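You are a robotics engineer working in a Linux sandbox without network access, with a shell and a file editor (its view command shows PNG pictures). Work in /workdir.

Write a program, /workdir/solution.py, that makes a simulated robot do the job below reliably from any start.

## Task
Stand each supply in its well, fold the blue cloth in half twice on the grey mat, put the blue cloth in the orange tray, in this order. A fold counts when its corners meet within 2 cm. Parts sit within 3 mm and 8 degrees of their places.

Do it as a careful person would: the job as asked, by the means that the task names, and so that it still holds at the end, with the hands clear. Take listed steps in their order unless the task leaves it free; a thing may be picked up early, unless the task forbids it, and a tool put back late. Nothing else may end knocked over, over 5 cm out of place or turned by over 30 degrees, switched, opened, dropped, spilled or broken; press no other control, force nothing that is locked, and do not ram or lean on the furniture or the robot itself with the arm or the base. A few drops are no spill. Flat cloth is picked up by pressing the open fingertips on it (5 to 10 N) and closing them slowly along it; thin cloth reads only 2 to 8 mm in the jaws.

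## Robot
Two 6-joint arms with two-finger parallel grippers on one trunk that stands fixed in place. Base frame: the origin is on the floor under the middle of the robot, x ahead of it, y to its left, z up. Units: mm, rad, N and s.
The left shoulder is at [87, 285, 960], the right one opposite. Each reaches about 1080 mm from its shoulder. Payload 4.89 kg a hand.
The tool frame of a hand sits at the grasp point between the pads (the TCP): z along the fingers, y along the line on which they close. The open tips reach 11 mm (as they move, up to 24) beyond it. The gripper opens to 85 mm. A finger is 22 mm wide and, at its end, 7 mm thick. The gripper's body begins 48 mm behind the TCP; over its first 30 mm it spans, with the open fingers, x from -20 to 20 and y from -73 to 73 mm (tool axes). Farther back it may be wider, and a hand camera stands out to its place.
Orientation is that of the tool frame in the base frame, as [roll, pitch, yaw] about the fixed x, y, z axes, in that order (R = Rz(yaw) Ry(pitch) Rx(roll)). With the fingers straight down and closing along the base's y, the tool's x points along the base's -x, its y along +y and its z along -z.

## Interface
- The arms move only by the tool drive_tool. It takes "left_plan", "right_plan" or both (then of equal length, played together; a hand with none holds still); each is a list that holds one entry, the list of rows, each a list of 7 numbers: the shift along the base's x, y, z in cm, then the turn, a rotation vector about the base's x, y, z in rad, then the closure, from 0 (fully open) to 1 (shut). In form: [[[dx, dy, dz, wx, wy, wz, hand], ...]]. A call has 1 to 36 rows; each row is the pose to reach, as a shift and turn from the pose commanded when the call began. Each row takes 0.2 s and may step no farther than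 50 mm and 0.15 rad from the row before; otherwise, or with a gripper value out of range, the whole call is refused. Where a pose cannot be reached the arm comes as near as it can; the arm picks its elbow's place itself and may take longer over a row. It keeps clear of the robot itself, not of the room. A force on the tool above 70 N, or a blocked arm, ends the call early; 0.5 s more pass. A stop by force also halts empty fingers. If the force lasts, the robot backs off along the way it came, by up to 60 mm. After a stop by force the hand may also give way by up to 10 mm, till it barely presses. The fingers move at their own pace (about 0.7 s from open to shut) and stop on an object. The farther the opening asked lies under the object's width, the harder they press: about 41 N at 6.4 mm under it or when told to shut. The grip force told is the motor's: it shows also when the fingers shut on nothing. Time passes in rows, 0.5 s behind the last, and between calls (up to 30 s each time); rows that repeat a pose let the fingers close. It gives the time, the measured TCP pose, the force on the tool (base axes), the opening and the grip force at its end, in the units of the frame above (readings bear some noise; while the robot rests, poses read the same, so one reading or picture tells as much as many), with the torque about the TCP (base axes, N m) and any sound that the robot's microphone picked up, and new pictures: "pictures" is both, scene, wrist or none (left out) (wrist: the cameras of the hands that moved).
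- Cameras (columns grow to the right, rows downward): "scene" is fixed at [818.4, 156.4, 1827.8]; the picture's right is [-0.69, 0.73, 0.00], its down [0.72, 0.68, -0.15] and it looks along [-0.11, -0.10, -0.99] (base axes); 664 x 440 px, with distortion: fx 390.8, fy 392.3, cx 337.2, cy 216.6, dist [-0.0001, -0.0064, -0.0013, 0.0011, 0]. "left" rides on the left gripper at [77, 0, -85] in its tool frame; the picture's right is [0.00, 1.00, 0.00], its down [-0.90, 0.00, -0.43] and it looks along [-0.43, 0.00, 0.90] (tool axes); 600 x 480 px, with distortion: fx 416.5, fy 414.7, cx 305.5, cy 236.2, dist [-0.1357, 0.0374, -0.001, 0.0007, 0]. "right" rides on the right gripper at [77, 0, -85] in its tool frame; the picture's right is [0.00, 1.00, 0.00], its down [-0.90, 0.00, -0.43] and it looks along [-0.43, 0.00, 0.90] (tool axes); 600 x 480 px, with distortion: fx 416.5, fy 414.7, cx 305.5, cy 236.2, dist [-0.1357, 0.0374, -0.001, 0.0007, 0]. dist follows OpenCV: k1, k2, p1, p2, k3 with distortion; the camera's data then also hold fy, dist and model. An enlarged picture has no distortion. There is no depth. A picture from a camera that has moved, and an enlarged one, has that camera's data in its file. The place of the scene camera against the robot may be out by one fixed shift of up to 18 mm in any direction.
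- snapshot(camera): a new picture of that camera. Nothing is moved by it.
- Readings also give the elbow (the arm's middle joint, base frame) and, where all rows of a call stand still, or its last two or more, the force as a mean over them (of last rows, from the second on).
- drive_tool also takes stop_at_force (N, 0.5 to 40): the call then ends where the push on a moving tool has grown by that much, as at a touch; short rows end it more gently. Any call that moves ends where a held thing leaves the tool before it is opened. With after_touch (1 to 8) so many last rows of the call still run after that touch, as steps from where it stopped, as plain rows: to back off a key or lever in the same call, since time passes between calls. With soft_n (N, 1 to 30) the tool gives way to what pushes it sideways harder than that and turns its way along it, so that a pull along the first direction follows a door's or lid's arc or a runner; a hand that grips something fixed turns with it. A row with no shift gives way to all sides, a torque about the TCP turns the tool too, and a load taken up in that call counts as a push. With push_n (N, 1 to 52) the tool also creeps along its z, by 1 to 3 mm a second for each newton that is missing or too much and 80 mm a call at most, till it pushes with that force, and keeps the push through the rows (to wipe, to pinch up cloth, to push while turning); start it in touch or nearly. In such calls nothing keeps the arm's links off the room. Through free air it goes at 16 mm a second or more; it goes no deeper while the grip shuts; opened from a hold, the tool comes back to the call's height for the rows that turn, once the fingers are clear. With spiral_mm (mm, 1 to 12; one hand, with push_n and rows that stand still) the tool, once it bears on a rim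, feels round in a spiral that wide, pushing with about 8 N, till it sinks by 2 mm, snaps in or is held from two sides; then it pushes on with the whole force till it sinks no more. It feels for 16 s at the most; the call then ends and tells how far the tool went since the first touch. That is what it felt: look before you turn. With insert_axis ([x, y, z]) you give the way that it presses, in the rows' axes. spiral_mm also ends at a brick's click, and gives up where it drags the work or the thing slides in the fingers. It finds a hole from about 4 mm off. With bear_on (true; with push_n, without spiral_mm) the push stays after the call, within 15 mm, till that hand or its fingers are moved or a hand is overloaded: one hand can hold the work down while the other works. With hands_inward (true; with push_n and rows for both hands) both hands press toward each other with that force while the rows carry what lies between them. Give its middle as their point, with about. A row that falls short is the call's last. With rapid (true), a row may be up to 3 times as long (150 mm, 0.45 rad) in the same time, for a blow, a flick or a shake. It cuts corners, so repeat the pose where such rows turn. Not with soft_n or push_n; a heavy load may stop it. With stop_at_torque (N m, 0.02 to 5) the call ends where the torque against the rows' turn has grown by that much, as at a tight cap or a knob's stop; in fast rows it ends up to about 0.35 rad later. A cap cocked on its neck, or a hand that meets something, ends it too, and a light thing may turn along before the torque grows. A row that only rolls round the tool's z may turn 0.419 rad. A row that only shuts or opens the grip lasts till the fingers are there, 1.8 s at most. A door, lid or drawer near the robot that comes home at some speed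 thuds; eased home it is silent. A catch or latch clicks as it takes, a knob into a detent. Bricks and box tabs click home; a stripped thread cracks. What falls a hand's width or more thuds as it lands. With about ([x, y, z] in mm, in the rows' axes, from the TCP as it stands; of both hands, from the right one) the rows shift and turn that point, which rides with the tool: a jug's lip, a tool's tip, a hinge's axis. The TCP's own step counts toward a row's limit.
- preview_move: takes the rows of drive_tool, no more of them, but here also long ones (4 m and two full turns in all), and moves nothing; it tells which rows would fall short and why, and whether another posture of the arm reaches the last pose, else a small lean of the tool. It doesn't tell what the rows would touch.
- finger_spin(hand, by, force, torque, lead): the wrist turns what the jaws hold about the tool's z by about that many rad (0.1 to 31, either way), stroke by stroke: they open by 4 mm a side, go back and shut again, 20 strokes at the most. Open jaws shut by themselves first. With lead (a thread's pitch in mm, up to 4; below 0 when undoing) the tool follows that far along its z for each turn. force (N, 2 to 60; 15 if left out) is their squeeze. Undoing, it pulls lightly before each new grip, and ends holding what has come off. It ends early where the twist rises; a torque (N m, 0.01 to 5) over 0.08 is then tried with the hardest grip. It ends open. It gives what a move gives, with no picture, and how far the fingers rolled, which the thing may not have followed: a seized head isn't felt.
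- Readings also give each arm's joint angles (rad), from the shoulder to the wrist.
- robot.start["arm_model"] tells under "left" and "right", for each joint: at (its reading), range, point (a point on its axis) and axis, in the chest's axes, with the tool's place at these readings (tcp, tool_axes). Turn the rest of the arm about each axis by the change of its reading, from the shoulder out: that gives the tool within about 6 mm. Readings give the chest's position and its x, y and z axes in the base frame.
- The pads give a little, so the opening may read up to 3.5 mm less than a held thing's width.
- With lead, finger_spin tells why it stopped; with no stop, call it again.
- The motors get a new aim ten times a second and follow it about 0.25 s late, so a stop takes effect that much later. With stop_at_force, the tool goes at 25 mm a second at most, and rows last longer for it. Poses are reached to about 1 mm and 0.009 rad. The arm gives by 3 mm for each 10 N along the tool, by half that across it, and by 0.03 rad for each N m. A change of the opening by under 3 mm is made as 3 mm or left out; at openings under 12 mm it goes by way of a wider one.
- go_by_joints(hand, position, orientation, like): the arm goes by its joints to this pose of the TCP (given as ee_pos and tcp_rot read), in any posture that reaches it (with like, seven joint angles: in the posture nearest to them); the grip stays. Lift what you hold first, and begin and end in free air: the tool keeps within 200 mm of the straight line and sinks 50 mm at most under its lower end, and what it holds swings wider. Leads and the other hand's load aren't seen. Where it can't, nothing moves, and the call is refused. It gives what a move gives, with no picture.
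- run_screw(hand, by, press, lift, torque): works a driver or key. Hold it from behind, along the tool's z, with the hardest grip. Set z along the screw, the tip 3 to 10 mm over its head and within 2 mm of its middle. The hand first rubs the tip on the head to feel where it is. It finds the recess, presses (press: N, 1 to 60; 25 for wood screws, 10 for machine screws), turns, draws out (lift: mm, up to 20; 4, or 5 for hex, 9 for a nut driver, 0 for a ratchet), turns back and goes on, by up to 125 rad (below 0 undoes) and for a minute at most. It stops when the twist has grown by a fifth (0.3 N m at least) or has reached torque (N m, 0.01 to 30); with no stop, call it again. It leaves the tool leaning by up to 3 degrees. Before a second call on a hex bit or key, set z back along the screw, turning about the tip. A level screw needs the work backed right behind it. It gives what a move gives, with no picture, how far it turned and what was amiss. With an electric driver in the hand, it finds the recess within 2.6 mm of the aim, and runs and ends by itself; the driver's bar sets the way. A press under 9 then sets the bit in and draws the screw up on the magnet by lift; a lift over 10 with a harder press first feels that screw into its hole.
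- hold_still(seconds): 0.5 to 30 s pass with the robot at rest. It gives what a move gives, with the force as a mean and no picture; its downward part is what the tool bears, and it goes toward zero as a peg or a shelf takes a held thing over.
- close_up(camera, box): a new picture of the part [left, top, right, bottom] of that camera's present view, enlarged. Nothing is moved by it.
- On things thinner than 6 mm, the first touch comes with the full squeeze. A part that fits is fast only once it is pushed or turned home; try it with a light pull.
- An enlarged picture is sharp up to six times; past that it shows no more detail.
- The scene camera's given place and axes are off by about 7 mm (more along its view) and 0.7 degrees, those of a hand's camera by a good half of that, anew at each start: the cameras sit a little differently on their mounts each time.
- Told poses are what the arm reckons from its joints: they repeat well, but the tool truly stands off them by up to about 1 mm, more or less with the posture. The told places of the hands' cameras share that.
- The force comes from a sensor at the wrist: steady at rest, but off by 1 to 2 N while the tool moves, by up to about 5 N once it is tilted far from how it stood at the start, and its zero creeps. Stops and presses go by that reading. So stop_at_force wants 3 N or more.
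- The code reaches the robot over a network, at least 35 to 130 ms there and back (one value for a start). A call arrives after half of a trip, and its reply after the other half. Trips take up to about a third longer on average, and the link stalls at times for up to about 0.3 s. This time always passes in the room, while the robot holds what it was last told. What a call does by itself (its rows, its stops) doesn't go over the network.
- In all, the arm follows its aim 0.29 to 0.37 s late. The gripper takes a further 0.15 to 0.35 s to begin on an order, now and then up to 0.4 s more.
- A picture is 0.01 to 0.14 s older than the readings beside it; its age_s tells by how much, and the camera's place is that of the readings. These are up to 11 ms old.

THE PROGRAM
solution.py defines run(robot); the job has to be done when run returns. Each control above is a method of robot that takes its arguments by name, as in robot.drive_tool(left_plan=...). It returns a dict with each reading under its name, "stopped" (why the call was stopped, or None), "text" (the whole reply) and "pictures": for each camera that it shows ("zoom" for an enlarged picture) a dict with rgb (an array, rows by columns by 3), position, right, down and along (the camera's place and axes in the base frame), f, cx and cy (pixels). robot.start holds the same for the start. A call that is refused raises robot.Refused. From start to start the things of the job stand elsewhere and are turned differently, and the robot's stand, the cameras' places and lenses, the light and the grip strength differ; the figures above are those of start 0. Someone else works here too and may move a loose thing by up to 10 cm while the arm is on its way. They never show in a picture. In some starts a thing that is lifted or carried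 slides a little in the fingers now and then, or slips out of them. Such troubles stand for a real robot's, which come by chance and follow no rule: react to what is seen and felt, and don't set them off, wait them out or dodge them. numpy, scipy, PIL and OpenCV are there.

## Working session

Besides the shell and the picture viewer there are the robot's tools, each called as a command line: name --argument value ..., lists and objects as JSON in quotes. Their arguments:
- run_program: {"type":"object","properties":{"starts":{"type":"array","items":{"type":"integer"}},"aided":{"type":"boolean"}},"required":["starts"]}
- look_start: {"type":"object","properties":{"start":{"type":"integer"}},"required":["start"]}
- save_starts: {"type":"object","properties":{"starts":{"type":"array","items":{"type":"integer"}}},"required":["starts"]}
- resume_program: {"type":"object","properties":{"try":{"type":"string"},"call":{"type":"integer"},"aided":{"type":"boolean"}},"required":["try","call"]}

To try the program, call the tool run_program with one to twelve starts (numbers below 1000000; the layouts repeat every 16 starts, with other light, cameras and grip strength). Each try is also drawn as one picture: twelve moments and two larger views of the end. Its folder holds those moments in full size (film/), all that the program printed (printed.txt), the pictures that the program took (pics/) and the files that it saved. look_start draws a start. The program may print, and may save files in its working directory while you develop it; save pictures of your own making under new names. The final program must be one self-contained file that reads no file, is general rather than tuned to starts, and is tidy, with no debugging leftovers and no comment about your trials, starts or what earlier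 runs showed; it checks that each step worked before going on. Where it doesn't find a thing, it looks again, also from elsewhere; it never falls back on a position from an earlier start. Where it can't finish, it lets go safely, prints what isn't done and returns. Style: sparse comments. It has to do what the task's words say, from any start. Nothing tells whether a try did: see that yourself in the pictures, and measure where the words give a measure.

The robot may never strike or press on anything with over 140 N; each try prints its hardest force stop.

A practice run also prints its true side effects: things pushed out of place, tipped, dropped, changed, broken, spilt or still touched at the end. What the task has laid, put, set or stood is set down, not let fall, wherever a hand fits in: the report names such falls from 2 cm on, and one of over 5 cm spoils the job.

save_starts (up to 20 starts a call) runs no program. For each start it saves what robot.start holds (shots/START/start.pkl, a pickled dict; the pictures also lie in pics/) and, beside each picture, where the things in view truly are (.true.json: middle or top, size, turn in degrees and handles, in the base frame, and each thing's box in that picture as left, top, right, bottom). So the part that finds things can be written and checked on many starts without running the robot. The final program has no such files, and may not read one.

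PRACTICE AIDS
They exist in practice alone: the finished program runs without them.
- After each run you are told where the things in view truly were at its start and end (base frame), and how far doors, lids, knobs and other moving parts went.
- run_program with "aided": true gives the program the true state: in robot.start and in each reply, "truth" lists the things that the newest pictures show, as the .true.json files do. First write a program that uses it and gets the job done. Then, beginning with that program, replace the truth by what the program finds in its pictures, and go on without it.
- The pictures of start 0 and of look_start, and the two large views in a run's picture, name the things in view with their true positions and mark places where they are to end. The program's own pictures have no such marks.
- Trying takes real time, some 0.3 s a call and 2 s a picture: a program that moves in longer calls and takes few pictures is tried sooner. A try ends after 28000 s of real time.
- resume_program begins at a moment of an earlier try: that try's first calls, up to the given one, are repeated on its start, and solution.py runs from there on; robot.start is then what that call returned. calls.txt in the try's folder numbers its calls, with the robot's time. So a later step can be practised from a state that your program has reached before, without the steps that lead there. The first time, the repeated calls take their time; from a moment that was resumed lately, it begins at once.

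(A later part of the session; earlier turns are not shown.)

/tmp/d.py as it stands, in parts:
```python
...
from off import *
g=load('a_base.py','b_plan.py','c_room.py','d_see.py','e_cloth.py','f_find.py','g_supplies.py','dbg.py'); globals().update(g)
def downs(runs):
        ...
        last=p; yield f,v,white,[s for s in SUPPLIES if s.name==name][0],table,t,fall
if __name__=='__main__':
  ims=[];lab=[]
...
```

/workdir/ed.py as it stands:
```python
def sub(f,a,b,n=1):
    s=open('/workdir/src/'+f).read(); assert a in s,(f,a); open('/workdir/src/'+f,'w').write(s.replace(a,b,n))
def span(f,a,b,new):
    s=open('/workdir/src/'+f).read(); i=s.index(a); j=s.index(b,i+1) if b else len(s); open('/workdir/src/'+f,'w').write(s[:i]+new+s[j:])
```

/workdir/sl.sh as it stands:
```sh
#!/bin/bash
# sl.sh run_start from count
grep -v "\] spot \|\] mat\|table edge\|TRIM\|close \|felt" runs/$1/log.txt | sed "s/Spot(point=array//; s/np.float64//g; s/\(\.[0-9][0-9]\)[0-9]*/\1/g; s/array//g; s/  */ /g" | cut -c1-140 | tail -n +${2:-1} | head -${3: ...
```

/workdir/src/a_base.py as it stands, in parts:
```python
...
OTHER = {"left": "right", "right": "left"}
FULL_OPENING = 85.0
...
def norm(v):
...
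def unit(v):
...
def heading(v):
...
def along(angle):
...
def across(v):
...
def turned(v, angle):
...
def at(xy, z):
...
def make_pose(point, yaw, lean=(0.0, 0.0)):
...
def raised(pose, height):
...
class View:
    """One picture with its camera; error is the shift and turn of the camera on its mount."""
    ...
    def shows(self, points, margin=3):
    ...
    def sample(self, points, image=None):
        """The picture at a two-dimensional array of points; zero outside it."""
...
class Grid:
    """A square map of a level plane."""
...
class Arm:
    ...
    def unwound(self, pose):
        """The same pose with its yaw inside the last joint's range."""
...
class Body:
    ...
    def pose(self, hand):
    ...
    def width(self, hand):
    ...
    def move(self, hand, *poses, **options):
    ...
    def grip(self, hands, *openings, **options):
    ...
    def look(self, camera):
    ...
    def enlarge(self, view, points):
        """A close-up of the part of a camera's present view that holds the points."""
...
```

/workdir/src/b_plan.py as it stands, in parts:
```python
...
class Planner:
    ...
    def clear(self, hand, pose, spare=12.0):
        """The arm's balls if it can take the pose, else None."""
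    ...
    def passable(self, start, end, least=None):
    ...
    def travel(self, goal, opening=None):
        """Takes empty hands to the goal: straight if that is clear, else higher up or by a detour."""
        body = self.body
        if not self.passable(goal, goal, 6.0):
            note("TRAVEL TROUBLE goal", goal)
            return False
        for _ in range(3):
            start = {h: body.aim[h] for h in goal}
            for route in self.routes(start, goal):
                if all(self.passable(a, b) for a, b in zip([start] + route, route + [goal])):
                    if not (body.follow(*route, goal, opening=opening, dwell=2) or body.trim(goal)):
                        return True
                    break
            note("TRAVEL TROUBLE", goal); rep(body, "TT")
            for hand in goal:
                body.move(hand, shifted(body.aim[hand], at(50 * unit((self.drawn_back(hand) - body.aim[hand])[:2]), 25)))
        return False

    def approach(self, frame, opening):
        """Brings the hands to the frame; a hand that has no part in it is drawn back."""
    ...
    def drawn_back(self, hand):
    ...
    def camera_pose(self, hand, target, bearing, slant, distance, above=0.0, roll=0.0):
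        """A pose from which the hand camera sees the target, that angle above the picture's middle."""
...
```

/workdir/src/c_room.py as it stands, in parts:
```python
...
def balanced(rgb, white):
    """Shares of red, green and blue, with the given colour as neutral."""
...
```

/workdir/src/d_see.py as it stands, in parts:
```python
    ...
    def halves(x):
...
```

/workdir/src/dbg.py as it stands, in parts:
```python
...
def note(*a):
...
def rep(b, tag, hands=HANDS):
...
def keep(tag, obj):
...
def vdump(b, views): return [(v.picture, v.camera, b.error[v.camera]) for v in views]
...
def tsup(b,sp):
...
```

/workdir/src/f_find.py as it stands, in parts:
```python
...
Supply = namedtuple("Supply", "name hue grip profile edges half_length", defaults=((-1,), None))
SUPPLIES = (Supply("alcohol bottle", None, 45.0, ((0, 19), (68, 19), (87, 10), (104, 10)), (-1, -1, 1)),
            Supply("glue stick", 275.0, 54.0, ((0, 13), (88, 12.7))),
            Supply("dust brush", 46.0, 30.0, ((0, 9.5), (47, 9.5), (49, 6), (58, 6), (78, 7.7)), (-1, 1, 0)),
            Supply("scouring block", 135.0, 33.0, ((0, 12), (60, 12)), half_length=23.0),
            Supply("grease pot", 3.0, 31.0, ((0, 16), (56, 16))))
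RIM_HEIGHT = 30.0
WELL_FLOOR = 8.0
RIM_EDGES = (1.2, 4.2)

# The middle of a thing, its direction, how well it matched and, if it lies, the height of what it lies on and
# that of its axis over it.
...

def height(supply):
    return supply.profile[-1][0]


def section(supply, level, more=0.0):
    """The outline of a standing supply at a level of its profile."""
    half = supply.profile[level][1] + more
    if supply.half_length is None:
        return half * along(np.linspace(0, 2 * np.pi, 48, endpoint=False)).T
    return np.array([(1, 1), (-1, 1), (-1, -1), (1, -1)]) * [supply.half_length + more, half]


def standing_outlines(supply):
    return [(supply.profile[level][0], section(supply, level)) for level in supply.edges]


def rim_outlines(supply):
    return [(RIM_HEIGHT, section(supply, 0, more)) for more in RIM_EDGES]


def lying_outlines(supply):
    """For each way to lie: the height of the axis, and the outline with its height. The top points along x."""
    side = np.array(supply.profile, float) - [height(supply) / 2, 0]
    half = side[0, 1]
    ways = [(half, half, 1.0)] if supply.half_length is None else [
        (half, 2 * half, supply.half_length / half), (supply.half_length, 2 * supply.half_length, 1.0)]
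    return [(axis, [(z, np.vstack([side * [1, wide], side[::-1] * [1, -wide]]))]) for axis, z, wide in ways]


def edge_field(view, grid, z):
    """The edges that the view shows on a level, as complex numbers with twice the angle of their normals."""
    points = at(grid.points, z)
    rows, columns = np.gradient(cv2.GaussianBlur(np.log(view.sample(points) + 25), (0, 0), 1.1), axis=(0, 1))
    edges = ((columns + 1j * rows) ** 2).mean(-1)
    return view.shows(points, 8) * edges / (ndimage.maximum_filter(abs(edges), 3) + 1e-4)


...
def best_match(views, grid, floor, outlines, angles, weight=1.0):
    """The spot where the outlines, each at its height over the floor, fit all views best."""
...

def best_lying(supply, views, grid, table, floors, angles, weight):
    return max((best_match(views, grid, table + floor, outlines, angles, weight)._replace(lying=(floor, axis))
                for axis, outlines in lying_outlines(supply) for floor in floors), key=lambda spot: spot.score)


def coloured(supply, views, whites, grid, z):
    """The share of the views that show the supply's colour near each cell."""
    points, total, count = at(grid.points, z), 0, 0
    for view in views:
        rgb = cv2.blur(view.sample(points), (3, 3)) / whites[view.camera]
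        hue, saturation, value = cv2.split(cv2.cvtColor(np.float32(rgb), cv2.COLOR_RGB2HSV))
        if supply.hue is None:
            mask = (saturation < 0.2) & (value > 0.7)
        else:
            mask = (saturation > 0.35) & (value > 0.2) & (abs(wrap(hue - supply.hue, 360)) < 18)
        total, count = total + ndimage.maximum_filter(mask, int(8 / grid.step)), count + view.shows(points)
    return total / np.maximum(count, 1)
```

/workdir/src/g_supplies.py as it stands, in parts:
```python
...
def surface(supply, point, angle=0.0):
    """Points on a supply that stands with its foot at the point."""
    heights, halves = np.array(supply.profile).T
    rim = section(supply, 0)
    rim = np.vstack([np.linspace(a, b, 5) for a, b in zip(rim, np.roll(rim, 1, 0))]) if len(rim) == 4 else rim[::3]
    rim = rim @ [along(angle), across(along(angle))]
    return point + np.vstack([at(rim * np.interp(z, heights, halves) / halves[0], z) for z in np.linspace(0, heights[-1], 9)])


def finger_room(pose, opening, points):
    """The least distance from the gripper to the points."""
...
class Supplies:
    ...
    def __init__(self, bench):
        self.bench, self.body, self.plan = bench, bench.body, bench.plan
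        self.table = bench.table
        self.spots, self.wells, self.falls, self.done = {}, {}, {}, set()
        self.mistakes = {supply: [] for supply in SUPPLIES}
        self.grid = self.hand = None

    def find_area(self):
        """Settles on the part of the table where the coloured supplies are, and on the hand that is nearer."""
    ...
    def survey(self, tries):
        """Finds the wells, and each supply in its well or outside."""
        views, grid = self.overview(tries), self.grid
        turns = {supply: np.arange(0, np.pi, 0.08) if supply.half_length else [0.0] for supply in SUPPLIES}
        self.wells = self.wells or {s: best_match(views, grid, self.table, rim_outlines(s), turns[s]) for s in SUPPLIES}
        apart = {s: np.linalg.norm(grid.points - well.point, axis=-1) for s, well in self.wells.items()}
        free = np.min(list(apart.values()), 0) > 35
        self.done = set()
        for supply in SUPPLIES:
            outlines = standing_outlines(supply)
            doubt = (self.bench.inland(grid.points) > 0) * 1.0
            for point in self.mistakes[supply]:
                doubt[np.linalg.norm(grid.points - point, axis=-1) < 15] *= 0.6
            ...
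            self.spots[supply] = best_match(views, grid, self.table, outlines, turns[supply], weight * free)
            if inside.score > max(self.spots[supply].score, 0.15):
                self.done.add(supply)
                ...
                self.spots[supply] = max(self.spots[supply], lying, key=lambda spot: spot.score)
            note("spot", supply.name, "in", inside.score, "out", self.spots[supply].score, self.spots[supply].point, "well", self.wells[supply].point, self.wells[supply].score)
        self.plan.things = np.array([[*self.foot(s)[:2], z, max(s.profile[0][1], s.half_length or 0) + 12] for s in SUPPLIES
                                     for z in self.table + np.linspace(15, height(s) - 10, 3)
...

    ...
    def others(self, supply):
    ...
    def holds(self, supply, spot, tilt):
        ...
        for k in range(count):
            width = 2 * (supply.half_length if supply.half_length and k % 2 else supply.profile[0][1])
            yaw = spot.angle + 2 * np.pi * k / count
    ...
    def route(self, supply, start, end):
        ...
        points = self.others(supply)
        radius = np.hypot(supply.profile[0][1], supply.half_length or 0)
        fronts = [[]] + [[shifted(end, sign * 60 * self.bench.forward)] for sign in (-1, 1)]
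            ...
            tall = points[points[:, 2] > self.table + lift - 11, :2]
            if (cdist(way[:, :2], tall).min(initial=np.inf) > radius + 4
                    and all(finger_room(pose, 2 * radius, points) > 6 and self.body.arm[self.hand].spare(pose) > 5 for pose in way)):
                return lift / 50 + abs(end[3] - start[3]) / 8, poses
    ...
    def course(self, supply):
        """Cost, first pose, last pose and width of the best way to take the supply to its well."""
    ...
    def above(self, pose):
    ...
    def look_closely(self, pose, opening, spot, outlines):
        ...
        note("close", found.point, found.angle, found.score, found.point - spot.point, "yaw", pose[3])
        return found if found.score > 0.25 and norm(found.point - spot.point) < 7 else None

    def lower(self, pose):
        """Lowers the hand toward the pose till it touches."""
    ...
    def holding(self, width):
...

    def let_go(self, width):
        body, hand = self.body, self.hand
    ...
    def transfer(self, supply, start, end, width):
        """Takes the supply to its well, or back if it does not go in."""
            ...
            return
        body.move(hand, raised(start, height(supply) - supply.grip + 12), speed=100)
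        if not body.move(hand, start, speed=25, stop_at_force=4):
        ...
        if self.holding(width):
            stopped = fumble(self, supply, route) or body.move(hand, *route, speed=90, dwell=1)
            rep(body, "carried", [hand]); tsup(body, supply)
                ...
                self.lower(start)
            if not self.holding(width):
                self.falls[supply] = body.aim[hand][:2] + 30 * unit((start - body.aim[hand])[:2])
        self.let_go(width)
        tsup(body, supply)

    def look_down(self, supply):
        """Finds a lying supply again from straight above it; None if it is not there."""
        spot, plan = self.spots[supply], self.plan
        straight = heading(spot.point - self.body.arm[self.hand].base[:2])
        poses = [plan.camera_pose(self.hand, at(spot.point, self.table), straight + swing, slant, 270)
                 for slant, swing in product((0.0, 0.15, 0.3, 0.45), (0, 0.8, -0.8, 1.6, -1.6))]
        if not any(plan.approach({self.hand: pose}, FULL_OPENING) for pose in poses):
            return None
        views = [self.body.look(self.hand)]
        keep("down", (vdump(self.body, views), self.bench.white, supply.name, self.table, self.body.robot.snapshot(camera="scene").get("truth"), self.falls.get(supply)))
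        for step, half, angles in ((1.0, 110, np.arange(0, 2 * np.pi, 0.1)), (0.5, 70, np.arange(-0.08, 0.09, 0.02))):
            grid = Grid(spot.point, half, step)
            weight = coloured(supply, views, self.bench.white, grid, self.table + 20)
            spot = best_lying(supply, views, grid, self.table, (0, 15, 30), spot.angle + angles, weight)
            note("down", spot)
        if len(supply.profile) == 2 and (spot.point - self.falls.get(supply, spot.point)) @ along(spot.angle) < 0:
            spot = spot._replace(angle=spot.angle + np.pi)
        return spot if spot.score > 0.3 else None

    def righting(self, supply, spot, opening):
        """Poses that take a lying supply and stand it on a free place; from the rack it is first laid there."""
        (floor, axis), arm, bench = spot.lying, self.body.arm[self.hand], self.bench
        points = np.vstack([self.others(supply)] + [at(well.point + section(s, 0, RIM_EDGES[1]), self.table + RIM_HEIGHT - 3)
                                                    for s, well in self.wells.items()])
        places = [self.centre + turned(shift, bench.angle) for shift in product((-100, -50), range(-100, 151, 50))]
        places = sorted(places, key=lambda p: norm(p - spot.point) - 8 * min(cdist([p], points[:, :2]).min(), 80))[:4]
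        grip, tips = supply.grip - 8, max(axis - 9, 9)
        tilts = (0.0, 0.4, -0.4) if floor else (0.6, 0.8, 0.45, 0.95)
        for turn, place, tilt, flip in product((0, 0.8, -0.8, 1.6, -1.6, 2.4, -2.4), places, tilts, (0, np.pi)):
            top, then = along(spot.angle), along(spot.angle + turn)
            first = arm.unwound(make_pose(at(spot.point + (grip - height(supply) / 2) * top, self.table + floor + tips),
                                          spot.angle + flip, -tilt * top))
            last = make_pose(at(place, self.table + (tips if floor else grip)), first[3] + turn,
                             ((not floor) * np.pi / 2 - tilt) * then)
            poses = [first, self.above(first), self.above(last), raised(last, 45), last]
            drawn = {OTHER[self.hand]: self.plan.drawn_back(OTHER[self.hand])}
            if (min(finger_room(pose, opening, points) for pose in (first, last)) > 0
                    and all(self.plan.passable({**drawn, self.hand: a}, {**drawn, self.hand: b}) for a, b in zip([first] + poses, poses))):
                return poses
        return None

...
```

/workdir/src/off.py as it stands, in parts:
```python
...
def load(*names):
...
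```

View /workdir/view/m.png

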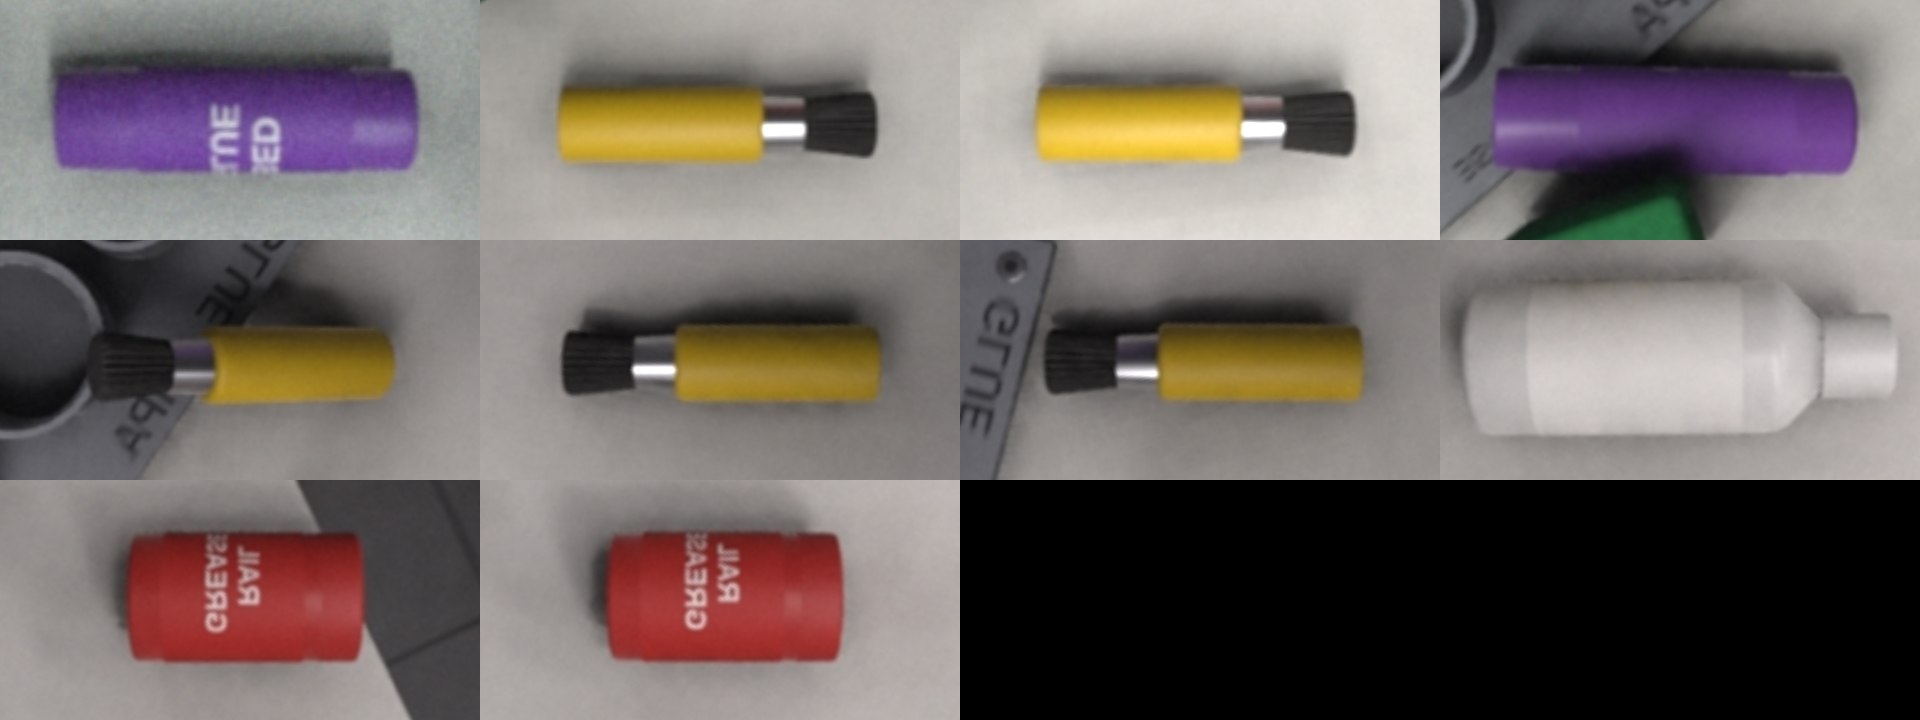

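```bash
cd /workdir && python3 - <<'E'
from ed import *
f='f_find.py'
span(f,'SUPPLIES = (','RIM_HEIGHT =','''SUPPLIES = (
    Supply("alcohol bottle", None, 45.0, ((0, 19), (68, 19), (80, 18.5), (87, 10.5), (104, 10)), (-1, -1, 1)),
    Supply("glue stick", 275.0, 54.0, ((0, 12.3), (20, 12.3), (20.5, 13), (72.5, 13), (73, 12.2), (88, 12.4))),
    Supply("dust brush", 46.0, 30.0, ((0, 9.5), (49, 9.5), (50, 7), (61, 7), (78, 7.9)), (-1, 1, 0)),
    Supply("scouring block", 135.0, 33.0, ((0, 12), (60, 12)), half_length=23.0),
    Supply("grease pot", 3.0, 31.0, ((0, 15.6), (7, 15.3), (8, 16), (42, 16), (43, 15.3), (46, 15.3), (47, 15.8), (56, 15.8))))
''')
sub(f,'''def section(supply, level, more=0.0):
    """The outline of a standing supply at a level of its profile."""
    half = supply.profile[level][1] + more
    if supply.half_length is None:
        return half * along(np.linspace(0, 2 * np.pi, 48, endpoint=False)).T
    return np.array([(1, 1), (-1, 1), (-1, -1), (1, -1)]) * [supply.half_length + more, half]
''','''def radius(supply):
    return max(half for _, half in supply.profile)


def section(supply, half):
    """The outline of a standing supply where it has that half width."""
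    if supply.half_length is None:
        return half * along(np.linspace(0, 2 * np.pi, 48, endpoint=False)).T
    return np.array([(1, 1), (-1, 1), (-1, -1), (1, -1)]) * [supply.half_length + half - radius(supply), half]
''')
sub(f,'''[(supply.profile[level][0], section(supply, level)) for level in supply.edges]''','''[(z, section(supply, half)) for z, half in (supply.profile[level] for level in supply.edges)]''')
sub(f,'section(supply, 0, more)','section(supply, radius(supply) + more)')
sub(f,'half = side[0, 1]','half = radius(supply)')
f='g_supplies.py'
s=open('src/'+f).read()
s=s.replace('section(supply, 0)','section(supply, halves[0])').replace('section(s, 0, RIM_EDGES[1])','section(s, radius(s) + RIM_EDGES[1])')
s=s.replace('radius = np.hypot','reach = np.hypot').replace('> radius + 4','> reach + 4').replace('2 * radius, points','2 * reach, points')
s=s.replace('supply.profile[0][1]','radius(supply)').replace('s.profile[0][1]','radius(s)')
open('src/'+f,'w').write(s)
E
cat > /tmp/f.py <<'E'
exec(open('/tmp/d.py').read().split("if __name__")[0])
def mk(size,eps,sub):
    def edge_field(view, grid, z):
        points = at(grid.points, z)
        rows, columns = np.gradient(cv2.GaussianBlur(np.log(view.sample(points) + 25), (0, 0), 1.1), axis=(0, 1))
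        edges = ((columns + 1j * rows) ** 2).mean(-1)
        e=view.shows(points, 8) * edges / (ndimage.maximum_filter(abs(edges), size) + eps)
        return e-sub*ndimage.uniform_filter(e,9) if sub else e
    return edge_field
V=[(3,1e-4,0),(7,1e-4,0),(7,4e-4,0),(7,1e-4,1),(11,2e-4,.5)]
if __name__=='__main__':
 for f,v,white,sp,table,t,fall in downs(sys.argv[1:]):
    p=np.array(t['centre']); grid=Grid(p,110,1.0); w=coloured(sp,[v],white,grid,table+20); res=[]
    for var in V:
        g['edge_field']=mk(*var)
        near=np.linalg.norm(grid.points-p[:2],axis=-1)<5
        A=np.arange(0,2*np.pi,0.05)
        a=best_lying(sp,[v],grid,table,(0,),A,w*near); b=best_lying(sp,[v],grid,table,(0,),A,w*(np.linalg.norm(grid.points-p[:2],axis=-1)>12))
        res.append(f'{np.round(a.point-p[:2])} {a.angle:.2f} {a.score:.2f}/{b.score:.2f}@{norm(b.point-p[:2]):.0f}')
    print(f[-16:-9],sp.name[:5],*res,sep=' | ')
E
python3 /tmp/f.py 041
```

```text
53/k005 | glue  | [1. 0.] 3.15 0.57/0.47@16 | [2. 0.] 3.15 0.41/0.36@16 | [2. 0.] 3.15 0.40/0.29@16 | [2. 0.] 3.15 0.17/0.17@12 | [2. 0.] 3.15 0.26/0.19@12
54/k005 | dust  | [ 0. -1.] 2.90 0.67/0.41@12 | [ 0. -1.] 2.90 0.56/0.34@29 | [ 0. -1.] 2.90 0.56/0.33@29 | [ 0. -1.] 2.90 0.32/0.20@29 | [ 0. -1.] 2.90 0.39/0.25@29
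54/k007 | dust  | [ 1. -1.] 2.95 0.59/0.44@12 | [ 1. -1.] 2.95 0.51/0.32@30 | [ 1. -1.] 2.95 0.51/0.31@30 | [ 1. -1.] 2.95 0.28/0.18@30 | [ 1. -1.] 2.95 0.35/0.23@30
54/k018 | glue  | [1. 2.] 2.40 0.39/0.36@16 | [ 2. -3.] 5.45 0.33/0.25@15 | [ 2. -3.] 5.45 0.33/0.25@15 | [ 2. -3.] 5.45 0.16/0.13@16 | [-1.  1.] 5.45 0.20/0.17@15
55/k017 | alcoh | [-110. -110.] 0.00 0.00/0.37@25 | [-110. -110.] 0.00 0.00/0.29@72 | [-110. -110.] 0.00 0.00/0.27@72 | [-110. -110.] 0.00 0.00/0.17@72 | [-110. -110.] 0.00 0.00/0.21@72
55/k023 | alcoh | [-110. -110.] 0.00 0.00/0.41@25 | [-110. -110.] 0.00 0.00/0.27@25 | [-110. -110.] 0.00 0.00/0.25@82 | [-110. -110.] 0.00 0.00/0.15@82 | [-110. -110.] 0.00 0.00/0.19@82
55/k025 | alcoh | [0. 2.] 5.65 0.37/0.36@21 | [0. 2.] 5.65 0.33/0.30@75 | [0. 2.] 5.65 0.32/0.29@75 | [0. 2.] 5.65 0.14/0.19@75 | [0. 2.] 5.65 0.22/0.23@75
68/k005 | dust  | [-1.  1.] 4.90 0.44/0.44@14 | [-2.  2.] 4.90 0.36/0.32@13 | [-2.  2.] 4.90 0.36/0.31@13 | [-1.  1.] 4.90 0.22/0.15@33 | [-2.  2.] 4.90 0.27/0.19@33
68/k011 | dust  | [-1.  0.] 1.75 0.59/0.41@14 | [-1.  0.] 4.85 0.51/0.33@13 | [-1.  0.] 4.85 0.50/0.31@13 | [-1.  0.] 4.85 0.30/0.21@28 | [-1.  0.] 4.85 0.37/0.24@29
68/k013 | dust  | [-1.  1.] 5.25 0.56/0.44@15 | [-1.  1.] 5.25 0.51/0.37@12 | [-1.  1.] 5.25 0.50/0.36@12 | [-1.  1.] 5.25 0.30/0.22@29 | [-1.  1.] 5.25 0.37/0.25@12
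68/k018 | alcoh | [2. 0.] 2.75 0.44/0.35@18 | [2. 0.] 2.75 0.41/0.29@15 | [2. 0.] 2.75 0.39/0.27@15 | [2. 0.] 2.75 0.21/0.14@15 | [2. 0.] 2.75 0.29/0.20@15
68/k027 | greas | [-1.  1.] 2.80 0.66/0.39@25 | [-1.  1.] 2.80 0.61/0.36@25 | [-1.  1.] 2.80 0.60/0.36@25 | [-1.  1.] 2.80 0.41/0.24@19 | [-1.  1.] 2.80 0.48/0.29@19
68/k031 | greas | [0. 1.] 2.80 0.68/0.40@19 | [0. 1.] 2.80 0.61/0.37@19 | [0. 1.] 2.80 0.61/0.36@19 | [-1.  1.] 2.80 0.41/0.25@19 | [0. 1.] 2.80 0.48/0.30@19
```

```bash
cd /workdir && cat > /tmp/g.py <<'E'
exec(open('/tmp/d.py').read().split("if __name__")[0])
def hsv(v,white,p):
    rgb=v.sample(at(Grid(p,5,1.).points,p[2]))/white[v.camera]
    return np.round(np.median(cv2.cvtColor(np.float32(rgb),cv2.COLOR_RGB2HSV).reshape(-1,3),0),2)
for f,v,white,sp,table,t,fall in downs(['041']):
    if sp.hue is None: p=np.array(t['centre']); print(f[-16:-9],white[v.camera],hsv(v,white,p),hsv(v,white,p+[-60,50,-19]))
for d in sorted(glob.glob('/workdir/runs/04[01]_start*')):
    f=sorted(glob.glob(d+'/k*sup.pkl'))[0]
    vs,white,centre,table,T=pickle.load(open(f,'rb'))
    p=np.array([t for t in T if 'bottle' in t['name']][0]['centre'])+[0,0,10]
    m=np.array([t for t in T if 'care tray' in t['name'] or 'mat' in t['name']][0]['centre'] if 0 else centre)
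    print(d[-2:],*[f"{hsv(View(*v),white,p)} tab{hsv(View(*v),white,at(centre+[-130,0],740))[1:]}" for v in vs])
E
python3 /tmp/g.py
```

```text
55/k017 [59.25  71.    84.641] [25.24  0.21  2.73] [26.22  0.21  2.31]
55/k023 [59.25  71.    84.641] [25.27  0.21  2.88] [25.71  0.22  2.4 ]
55/k025 [59.25  71.    84.641] [25.51  0.21  2.69] [25.93  0.22  2.19]
68/k018 [55.293 59.484 65.788] [29.46  0.19  2.53] [28.97  0.2   2.31]
36 [31.6   0.18  2.53] tab[0.2  2.14] [32.81  0.14  2.54] tab[0.16 2.12]
38 [26.4   0.18  2.23] tab[0.19 2.44] [31.22  0.15  2.24] tab[0.17 2.31]
40 [29.63  0.18  1.22] tab[0.17 1.75] [27.72  0.16  2.28] tab[0.18 1.62]
47 [27.51  0.19  2.11] tab[0.19 2.71] [29.26  0.18  1.26] tab[0.18 2.43]
48 [28.56  0.18  1.58] tab[0.18 2.35] [32.91  0.15  2.56] tab[0.17 2.24]
49 [31.27  0.15  1.29] tab[0.16 2.37] [27.76  0.16  2.05] tab[0.18 2.4 ]
50 [23.81  0.17  1.98] tab[0.18 2.86] [32.21  0.15  1.94] tab[0.16 2.31]
51 [34.68  0.17  1.08] tab[0.18 2.34] [30.95  0.15  2.58] tab[0.17 2.14]
53 [27.28  0.17  1.6 ] tab[0.56 1.26] [28.05  0.13  2.77] tab[0.15 2.27]
54 [28.61  0.17  2.28] tab[0.18 2.45] [30.65  0.16  2.19] tab[0.17 2.16]
55 [25.35  0.2   2.42] tab[0.22 2.38] [25.74  0.19  2.34] tab[0.21 2.32]
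68 [28.9   0.19  1.73] tab[0.21 1.77] [29.07  0.18  1.86] tab[0.2 2. ]
```

```bash
cd /workdir && python3 - <<'E'
from ed import *
f='f_find.py'
sub(f,'def coloured(supply, views, whites, grid, z):','def coloured(supply, views, whites, grid, z, bright=0.8):')
sub(f,'(saturation < 0.2) & (value > 0.7)','(saturation < 0.33) & (value > bright)')
sub(f,'saturation > 0.35','saturation > 0.42')
E
sed -i 's/w=coloured(sp,\[v\],white,grid,table+20)/w=coloured(sp,[v],white,grid,table+20,1.8)/; s/^V=.*/V=[(3,1e-4,0),(7,1e-4,0),(11,1e-4,0)]/' /tmp/f.py; python3 /tmp/f.py 041 | grep "alcoh\|glue"
cat > /tmp/n2.py <<'E'
exec(open('/tmp/f.py').read().split("\nif __name__")[0])
R={}
for d in sorted(glob.glob(f'/workdir/runs/040_start*')):
    fs=sorted(glob.glob(d+'/k*sup.pkl'))
    for f in (fs[0],fs[-1]):
        vs,white,centre,table,T=pickle.load(open(f,'rb'))
        views=[View(*v) for v in vs]; grid=Grid(centre,290,1.0,0)
        for sp,opts in ((SUPPLIES[0],((-1,),(-1,-1,1),(-1,-1,2))),(SUPPLIES[1],((-1,),)),(SUPPLIES[2],((-1,1),(-1,1,0))),(SUPPLIES[4],((-1,),))):
            t=[t for t in T if sp.name in t['name']][0]; c=np.array(t['centre'][:2])
            if t['tilt']>10: continue
            fl=t['centre'][2]-height(sp)/2-740
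            w=coloured(sp,views,white,grid,table+.6*height(sp)); D=np.linalg.norm(grid.points-c,axis=-1)
            for var in V[:2]:
              g['edge_field']=mk(*var)
              for levels in opts:
                ol=standing_outlines(sp._replace(edges=levels))
                r=best_match(views,grid,table+fl,ol,[0],w*(D<5)); r2=best_match(views,grid,table,ol,[0],w*(D>(35 if fl>4 else 8)))
                R.setdefault((sp.name[:5],fl>4,var[0],levels),[]).append((r.score,r2.score,norm(r.point-c)))
for k,v in sorted(R.items()): v=np.array(v); print(k,'true min/med',v[:,0].min().round(2),np.median(v[:,0]).round(2),'false max',v[:,1].max().round(2),'ratio min',(v[:,0]/v[:,1]).min().round(2),'err',v[:,2].mean().round(1))
E
python3 /tmp/n2.py 2>&1 | grep -v Warn
```

```text
53/k005 | glue  | [1. 0.] 3.15 0.57/0.42@16 | [2. 0.] 3.15 0.41/0.33@14 | [2. 0.] 3.15 0.36/0.28@12
54/k018 | glue  | [1. 2.] 2.40 0.39/0.36@16 | [ 2. -3.] 5.45 0.33/0.25@15 | [2. 4.] 5.45 0.29/0.23@15
55/k017 | alcoh | [-1.  1.] 5.80 0.52/0.34@22 | [-1.  1.] 5.80 0.50/0.31@22 | [-1.  1.] 5.80 0.48/0.29@22
55/k023 | alcoh | [-1.  2.] 5.70 0.51/0.38@14 | [-1.  2.] 5.70 0.48/0.34@14 | [-1.  2.] 5.70 0.46/0.30@22
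55/k025 | alcoh | [-1.  1.] 5.70 0.57/0.37@14 | [-1.  1.] 5.70 0.53/0.33@22 | [-1.  1.] 5.70 0.50/0.32@22
68/k018 | alcoh | [2. 0.] 2.75 0.44/0.35@18 | [2. 0.] 2.75 0.41/0.29@15 | [2. 0.] 2.75 0.38/0.27@15
  for k,v in sorted(R.items()): v=np.array(v); print(k,'true min/med',v[:,0].min().round(2),np.median(v[:,0]).round(2),'false max',v[:,1].max().round(2),'ratio min',(v[:,0]/v[:,1]).min().round(2),'err',v[:,2].mean().round(1))
('alcoh', False, 3, (-1,)) true min/med 0.58 0.68 false max 0.36 ratio min 1.68 err 1.3
('alcoh', False, 3, (-1, -1, 1)) true min/med 0.46 0.53 false max 0.3 ratio min 1.66 err 1.3
('alcoh', False, 3, (-1, -1, 2)) true min/med 0.48 0.59 false max 0.31 ratio min 1.97 err 1.2
('alcoh', False, 7, (-1,)) true min/med 0.44 0.56 false max 0.33 ratio min 1.45 err 1.3
('alcoh', False, 7, (-1, -1, 1)) true min/med 0.36 0.42 false max 0.24 ratio min 1.81 err 1.1
('alcoh', False, 7, (-1, -1, 2)) true min/med 0.37 0.48 false max 0.25 ratio min 1.76 err 1.2
('alcoh', True, 3, (-1,)) true min/med 0.49 0.62 false max 0.39 ratio min 1.6 err 1.9
('alcoh', True, 3, (-1, -1, 1)) true min/med 0.42 0.48 false max 0.28 ratio min 1.84 err 1.9
('alcoh', True, 3, (-1, -1, 2)) true min/med 0.47 0.56 false max 0.27 ratio min 2.1 err 2.1
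('alcoh', True, 7, (-1,)) true min/med 0.37 0.49 false max 0.33 ratio min 1.31 err 1.9
('alcoh', True, 7, (-1, -1, 1)) true min/med 0.33 0.38 false max 0.21 ratio min 1.75 err 1.8
('alcoh', True, 7, (-1, -1, 2)) true min/med 0.38 0.44 false max 0.21 ratio min 2.09 err 2.1
('dust ', False, 3, (-1, 1)) true min/med 0.41 0.45 false max 0.26 ratio min 1.75 err 1.7
('dust ', False, 3, (-1, 1, 0)) true min/med 0.37 0.39 false max 0.19 ratio min 1.92 err 1.3
('dust ', False, 7, (-1, 1)) true min/med 0.32 0.36 false max 0.19 ratio min 2.04 err 1.8
('dust ', False, 7, (-1, 1, 0)) true min/med 0.29 0.31 false max 0.14 ratio min 2.2 err 1.4
('dust ', True, 3, (-1, 1)) true min/med 0.38 0.44 false max 0.0 ratio min inf err 1.4
('dust ', True, 3, (-1, 1, 0)) true min/med 0.26 0.33 false max 0.0 ratio min inf err 1.8
('dust ', True, 7, (-1, 1)) true min/med 0.3 0.32 false max 0.0 ratio min inf err 1.8
('dust ', True, 7, (-1, 1, 0)) true min/med 0.2 0.26 false max 0.0 ratio min inf err 2.1
('glue ', False, 3, (-1,)) true min/med 0.34 0.68 false max 0.34 ratio min 1.79 err 1.3
('glue ', False, 7, (-1,)) true min/med 0.29 0.57 false max 0.29 ratio min 1.86 err 1.3
('glue ', True, 3, (-1,)) true min/med 0.65 0.7 false max 0.08 ratio min 8.05 err 1.8
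('glue ', True, 7, (-1,)) true min/med 0.53 0.6 false max 0.08 ratio min 6.67 err 1.6
('greas', False, 3, (-1,)) true min/med 0.67 0.69 false max 0.35 ratio min 1.91 err 1.5
('greas', False, 7, (-1,)) true min/med 0.54 0.62 false max 0.25 ratio min 2.46 err 1.5
('greas', True, 3, (-1,)) true min/med 0.74 0.75 false max 0.1 ratio min 7.42 err 1.4
('greas', True, 7, (-1,)) true min/med 0.62 0.64 false max 0.07 ratio min 9.69 err 1.4
```

```bash
cd /workdir && python3 - <<'E'
from ed import *
f='f_find.py'
sub(f,'(-1, -1, 1)','(-1, -1, 2)')
sub(f,'maximum_filter(abs(edges), 3)','maximum_filter(abs(edges), 5)')
sub(f,'360)) < 18','360)) < 22')
span(f,'# The middle of a thing','def height','''# The middle of a thing, its direction, how well it matched and, if it lies, the height of its axis.
Spot = namedtuple("Spot", "point angle score lying", defaults=(0.0,))


''')
span(f,'def best_lying(','def coloured(','')
open('src/'+f,'a').write('''

def best_lying(supply, views, bench, grid, angles, weight=1.0):
    weight = weight * coloured(supply, views, bench.white, grid, bench.table + 20, bright=1.7)
    return max((best_match(views, grid, bench.table, outlines, angles, weight)._replace(lying=axis)
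                for axis, outlines in lying_outlines(supply)), key=lambda spot: spot.score)


def top_first(supply, view, spot, table):
    """The lying supply's spot with its direction toward the top, going by how its width changes."""
    levels, halves = np.array(supply.profile).T
    stations, outward = np.arange(2, levels[-1] - 1.9, 0.25), np.arange(halves.min() - 2, halves.max() + 2, 0.1)
    axis = spot.point + np.outer(stations - levels[-1] / 2, along(spot.angle))
    widths = 0
    for sign in (1, -1):
        strip = view.sample(at(axis[:, None] + np.outer(sign * outward, across(along(spot.angle))), table + spot.lying))
        strip = np.log(strip + 25) if supply.hue is None else balanced(strip + 10, np.ones(3))
        widths += outward[(ndimage.gaussian_filter(strip, (3, 3, 0), (0, 1, 0)) ** 2).sum(-1).argmax(1)]
    misses = [np.abs(miss - np.median(miss)).clip(max=1.2).mean()
              for miss in np.array([widths, widths[::-1]]) - 2 * np.interp(stations, levels, halves)]
    note("ends", np.array(misses))
    return spot._replace(angle=spot.angle + np.pi * np.argmin(misses))
''')
f='g_supplies.py'
span(f,'            if inside.score >','            note("spot"','''            if inside.score > max(self.spots[supply].score, 0.12):
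                self.done.add(supply)
            elif self.spots[supply].score < 0.25 or self.tries[supply]:
                lying = best_lying(supply, views, self.bench, grid, np.arange(0, 2 * np.pi, 0.12), doubt)
                note("lying", supply.name, lying)
                self.spots[supply] = max(self.spots[supply], lying, key=lambda spot: spot.score)
''')
sub(f,'self.spots, self.wells, self.falls, self.done = {}, {}, {}, set()','self.spots, self.wells, self.done = {}, {}, set()\n        self.tries = dict.fromkeys(SUPPLIES, 0)')
sub(f,'found.score > 0.25','found.score > 0.21')
sub(f,'''            if not self.holding(width):
                self.falls[supply] = body.aim[hand][:2] + 30 * unit((start - body.aim[hand])[:2])
''','')
sub(f,'''    def let_go(self''','''    def take(self, pose, width, clearance):
        """Comes down to the pose, slowly over the last clearance, and grips; tells whether it holds the supply."""
        body, hand = self.body, self.hand
        body.move(hand, raised(pose, clearance), speed=100)
        if body.move(hand, pose, speed=25, stop_at_force=4):
            body.move(hand, pose, speed=15, stop_at_force=5)
        if body.aim[hand][2] < pose[2] + 7:
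            body.grip([hand], width + 6, width, width - 8, 0)
        rep(body, "gripped", [hand])
        return self.holding(width)

    def let_go(self''')
span(f,'        body.move(hand, raised(start, height(supply)','            stopped = fumble','''        if self.take(start, width, height(supply) - supply.grip + 12):
''')
span(f,'    def look_down(',None,'''    def look_down(self, supply):
        """Finds a lying supply again from straight above it; None if it is not there."""
        spot, bench = self.spots[supply], self.bench
        for _ in range(3):
            aimed, straight = spot.point, heading(spot.point - self.body.arm[self.hand].base[:2])
            poses = [self.plan.camera_pose(self.hand, at(aimed, self.table), straight + swing, slant, 270)
                     for slant, swing in product((0.0, 0.15, 0.3, 0.45), (0, 0.8, -0.8, 1.6, -1.6, 2.4, -2.4))]
            if not any(self.plan.approach({self.hand: pose}, FULL_OPENING) for pose in poses):
                return None
            view = self.body.look(self.hand)
            spot = best_lying(supply, [view], bench, Grid(aimed, 130, 1.0), np.arange(0, 2 * np.pi, 0.07))
            note("down", spot)
            if norm(spot.point - aimed) < 20:
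                break
        if spot.score < 0.28:
            return None
        view = self.body.enlarge(view, at([spot.point + s * height(supply) * 0.7 * along(spot.angle) for s in (1, -1)], self.table + 15))
        spot = best_lying(supply, [view], bench, Grid(spot.point, 60, 0.4), spot.angle + np.arange(-0.06, 0.07, 0.015))
        keep("down", (vdump(self.body, [view]), self.bench.white, supply.name, self.table, self.body.robot.snapshot(camera="scene").get("truth"), spot))
        note("fine", spot); tsup(self.body, supply)
        return spot if supply.half_length else top_first(supply, view, spot, self.table)

    def righting(self, supply, spot, opening, swing):
        """Poses that take a lying supply to a free place and raise its top by the angle swing."""
        arm, top = self.body.arm[self.hand], along(spot.angle)
        drawn = {OTHER[self.hand]: self.plan.drawn_back(OTHER[self.hand])}
        points = np.vstack([self.others(supply)] + [at(well.point + rim_outlines(s)[1][1], self.table + RIM_HEIGHT - 3)
                                                    for s, well in self.wells.items()])
        places = [self.centre + turned(shift, self.bench.angle) for shift in product((-90, -50), range(-100, 201, 30))]
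        places = sorted(places, key=lambda p: norm(p - spot.point) - 10 * min(cdist([p], points[:, :2]).min(), 100))[:3]
        tips = max(spot.lying - 9, 9) if swing else 5 + (0, 0, 16, 30)[self.tries[supply] % 4]
        holds = product((0.6, 0.8, 0.45, 0.95), (-8,)) if swing else product((0.0, 0.4, -0.4), (-5, -18, 10, 22))
        for (tilt, shift), flip in product(holds, (0, np.pi)):
            out = supply.grip + shift - height(supply) / 2
            first = arm.unwound(make_pose(at(spot.point + out * top, self.table + tips), spot.angle + flip, -tilt * top))
            if finger_room(first, opening, points) < 0 or self.plan.clear(self.hand, first) is None:
                continue
            for turn, place in product((0, 0.8, -0.8, 1.6, -1.6, 2.4, -2.4), places):
                then = turned(top, turn)
                end = at(place, supply.grip + shift) if swing else at(place + out * then, 5)
                last = make_pose(end + [0, 0, self.table], first[3] + turn, (swing - tilt) * then)
                poses = [first, self.above(first), self.above(last), raised(last, 45), last]
                if finger_room(last, opening, points) > 5 and all(
                        self.plan.passable({**drawn, self.hand: a}, {**drawn, self.hand: b}) for a, b in zip(poses, poses[1:])):
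                    return poses
        return None

    def set_upright(self, supply):
        """Stands a lying supply on the table; from the rack or a tight place it is first laid in the open."""
        body, hand, spot = self.body, self.hand, self.look_down(supply)
        if spot is None:
            note("MISTAKE")
            return self.mistakes[supply].append(self.spots[supply].point)
        width = 2 * (radius(supply) + (supply.half_length or spot.lying) - spot.lying)
        axis = spot.point + np.outer([-0.5, 0, 0.5], height(supply) * along(spot.angle))
        level = cdist(axis, [well.point for well in self.wells.values()]).min() > 48
        poses = level and self.righting(supply, spot, width + 14, np.pi / 2) or self.righting(supply, spot, width + 14, 0.0)
        note("righting", level, poses and (poses[0], poses[-1]))
        if poses and self.plan.approach({hand: poses[1]}, width + 14):
            if self.take(poses[0], width, 50) and not body.move(hand, *poses[1:-1], speed=90, dwell=1):
                tsup(body, supply)
                self.lower(raised(poses[-1], -8))
            self.let_go(width)
            tsup(body, supply)

    def stand_all(self):
        self.find_area()
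        for tries in range(len(SUPPLIES) + MAXS):
            self.survey(tries - len(self.done) - (tries > 0))
            courses = {supply: (0.0,) if self.spots[supply].lying else self.course(supply)
                       for supply in SUPPLIES if supply not in self.done}
            if not courses:
                note("ALL DONE")
                return
            supply = min(courses, key=lambda s: courses[s][0] + self.tries[s])
            self.tries[supply] += 1
            note("COURSE", supply.name, courses[supply][0])
            if self.spots[supply].lying:
                self.set_upright(supply)
            elif courses[supply][0] < np.inf:
                self.transfer(supply, *courses[supply][1:])
''')
sub('b_plan.py','''            note("TRAVEL TROUBLE goal", goal)
''','')
E
cat > /tmp/h.py <<'E'
exec(open('/tmp/d.py').read().split("if __name__")[0])
class B: pass
for f,v,white,sp,table,t,fall in downs(sys.argv[1:]):
    be=B(); be.white=white; be.table=table; p=np.array(t['centre'])
    s=best_lying(sp,[v],be,Grid(p,110,1.0),np.arange(0,6.28,.07))
    s=best_lying(sp,[v],be,Grid(s.point,60,0.4),s.angle+np.arange(-0.06, 0.07, 0.015))
    print(f[-16:-9],sp.name[:5],np.round(s.point-p[:2],1),round(s.angle,2),round(s.score,2),end=' '); print(round(top_first(sp,v,s,table).angle%6.283,2))
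E
python3 /tmp/h.py 041 | paste - -;  ./build.sh a_base.py b_plan.py c_room.py d_see.py e_cloth.py f_find.py g_supplies.py dbg.py exp_sup.py logwrap.py; ./sl.sh 041_start54 22 30 | grep -v "down\|lying g"
```

```text
53/k005 glue  [1.6 0. ] 3.14 0.48 [1] ends [0.394 0.507]	3.14
54/k005 dust  [ 0.4 -1. ] 2.9 0.61 [2] ends [0.38  0.869]	2.9
54/k007 dust  [ 0.6 -0.6] 2.94 0.58 [2] ends [0.423 0.891]	2.94
54/k018 glue  [6.  0.6] 2.28 0.38 [3] ends [0.727 0.738]	2.28
55/k017 alcoh [-1.4  0.6] 5.82 0.4 [4] ends [0.287 0.683]	5.82
55/k023 alcoh [-1.   1.4] 5.71 0.39 [5] ends [0.374 0.7  ]	5.71
55/k025 alcoh [-1.  1.] 5.71 0.42 [6] ends [0.329 0.696]	5.71
68/k005 dust  [12.4  5.4] 1.86 0.36 [7] ends [0.905 1.132]	1.86
68/k011 dust  [-0.6  0. ] 4.83 0.59 [7] ends [0.541 0.98 ]	4.83
68/k013 dust  [-0.6  0.6] 5.25 0.56 [8] ends [0.411 0.853]	5.25
68/k018 alcoh [1.8 0. ] 2.75 0.44 [9] ends [0.579 0.668]	2.75
68/k027 greas [-0.6  1. ] 2.8 0.59 [10] ends [0.156 0.435]	2.8
68/k031 greas [-0.4  1. ] 2.8 0.62 [11] ends [0.167 0.453]	2.8
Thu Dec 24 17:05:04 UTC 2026
[208] TRUE dust brush [689.0, 238.0, 749.0] -105.0 tilt 90
[217] TRUE dust brush [668.0, 239.0, 824.0] -127.0 tilt 175
[222|156.5] lower: L(668.8 239.4 762.1;-0.12 1.11 -0.13) F(-2.0 -0.5 2.0) w18.8 stopped in row 12 (left hand 
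[227] TRUE dust brush [668.0, 242.0, 779.0] -127.0 tilt 180
[246] lying dust brush ([673.25, 253.08]), angle=(1.31), score=0.22, lying=(0, (9.5)))
[250] COURSE dust brush 2.03 [670.32 239.07 769.59 -0.26 0. -0. ] [860.34 235.97 769.59 -0.26 0. -0. ] 19.0
[266] MISTAKE
[283] lying dust brush ([666.27, 249.05]), angle=(1.92), score=0.15, lying=(0, (9.5)))
[287] COURSE alcohol bottle 2.04 [688.48 415.16 784.59 0. 0. 0. ] [859.86 335.97 784.59 0. 0. 0. ] 38
[309|215.8] gripped: L(689.9 415.0 784.4;-0.00 0.00 -0.01) F(-0.6 -0.5 0.6) w37.6 
[311] TRUE alcohol bottle [690.0, 415.0, 792.0] -92.0 tilt 0
[316] FUMBLE alcohol bottle [729.26 396.98 832.59 0. 0.5 0. ]
[316|222.7] carried: L(707.9 407.4 882.5;-0.00 0.22 -0.01) F(-1.3 -0.9 0.2) w0.0 
[318] TRUE alcohol bottle [695.0, 409.0, 792.0] -102.0 tilt 0
[321] TRUE alcohol bottle [695.0, 409.0, 792.0] -102.0 tilt 0
[341] lying alcohol bottle ([623.22, 49.84]), angle=(1.56), score=0.32, lying=(0, (19.0)))
[351] lying dust brush ([659.27, 250.02]), angle=(5.04), score=0.18, lying=(25, (9.5)))
[355] COURSE glue stick 2.06 [797.56 189.67 793.59 -0.26 0. -0. ] [859.63 383.97 793.59 -0.26 0. -0. ] 26
[381|265.7] gripped: L(797.1 188.4 793.9;-0.26 0.00 0.00) F(-0.7 -0.7 0.9) w26.0 
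[382] TRUE glue stick [797.0, 189.0, 784.0] -104.0 tilt 1
[389] FUMBLE glue stick [833.89 302.30 841.59 -0.26 0.48 -0.12]
[389|274.3] carried: L(833.9 302.1 891.4;-0.26 0.48 -0.13) F(-0.9 -1.0 0.8) w0.0 
[390] TRUE glue stick [798.0, 320.0, 758.0] -130.0 tilt 97
[393] TRUE glue stick [798.0, 320.0, 758.0] -130.0 tilt 97
[411] lying alcohol bottle ([626.22, 49.86]), angle=(1.56), score=0.33, lying=(25, (19.0)))
[441] lying dust brush ([675.23, 258.09]), angle=(1.44), score=0.14, lying=(0, (9.5)))
[445] COURSE glue stick 0.0
```

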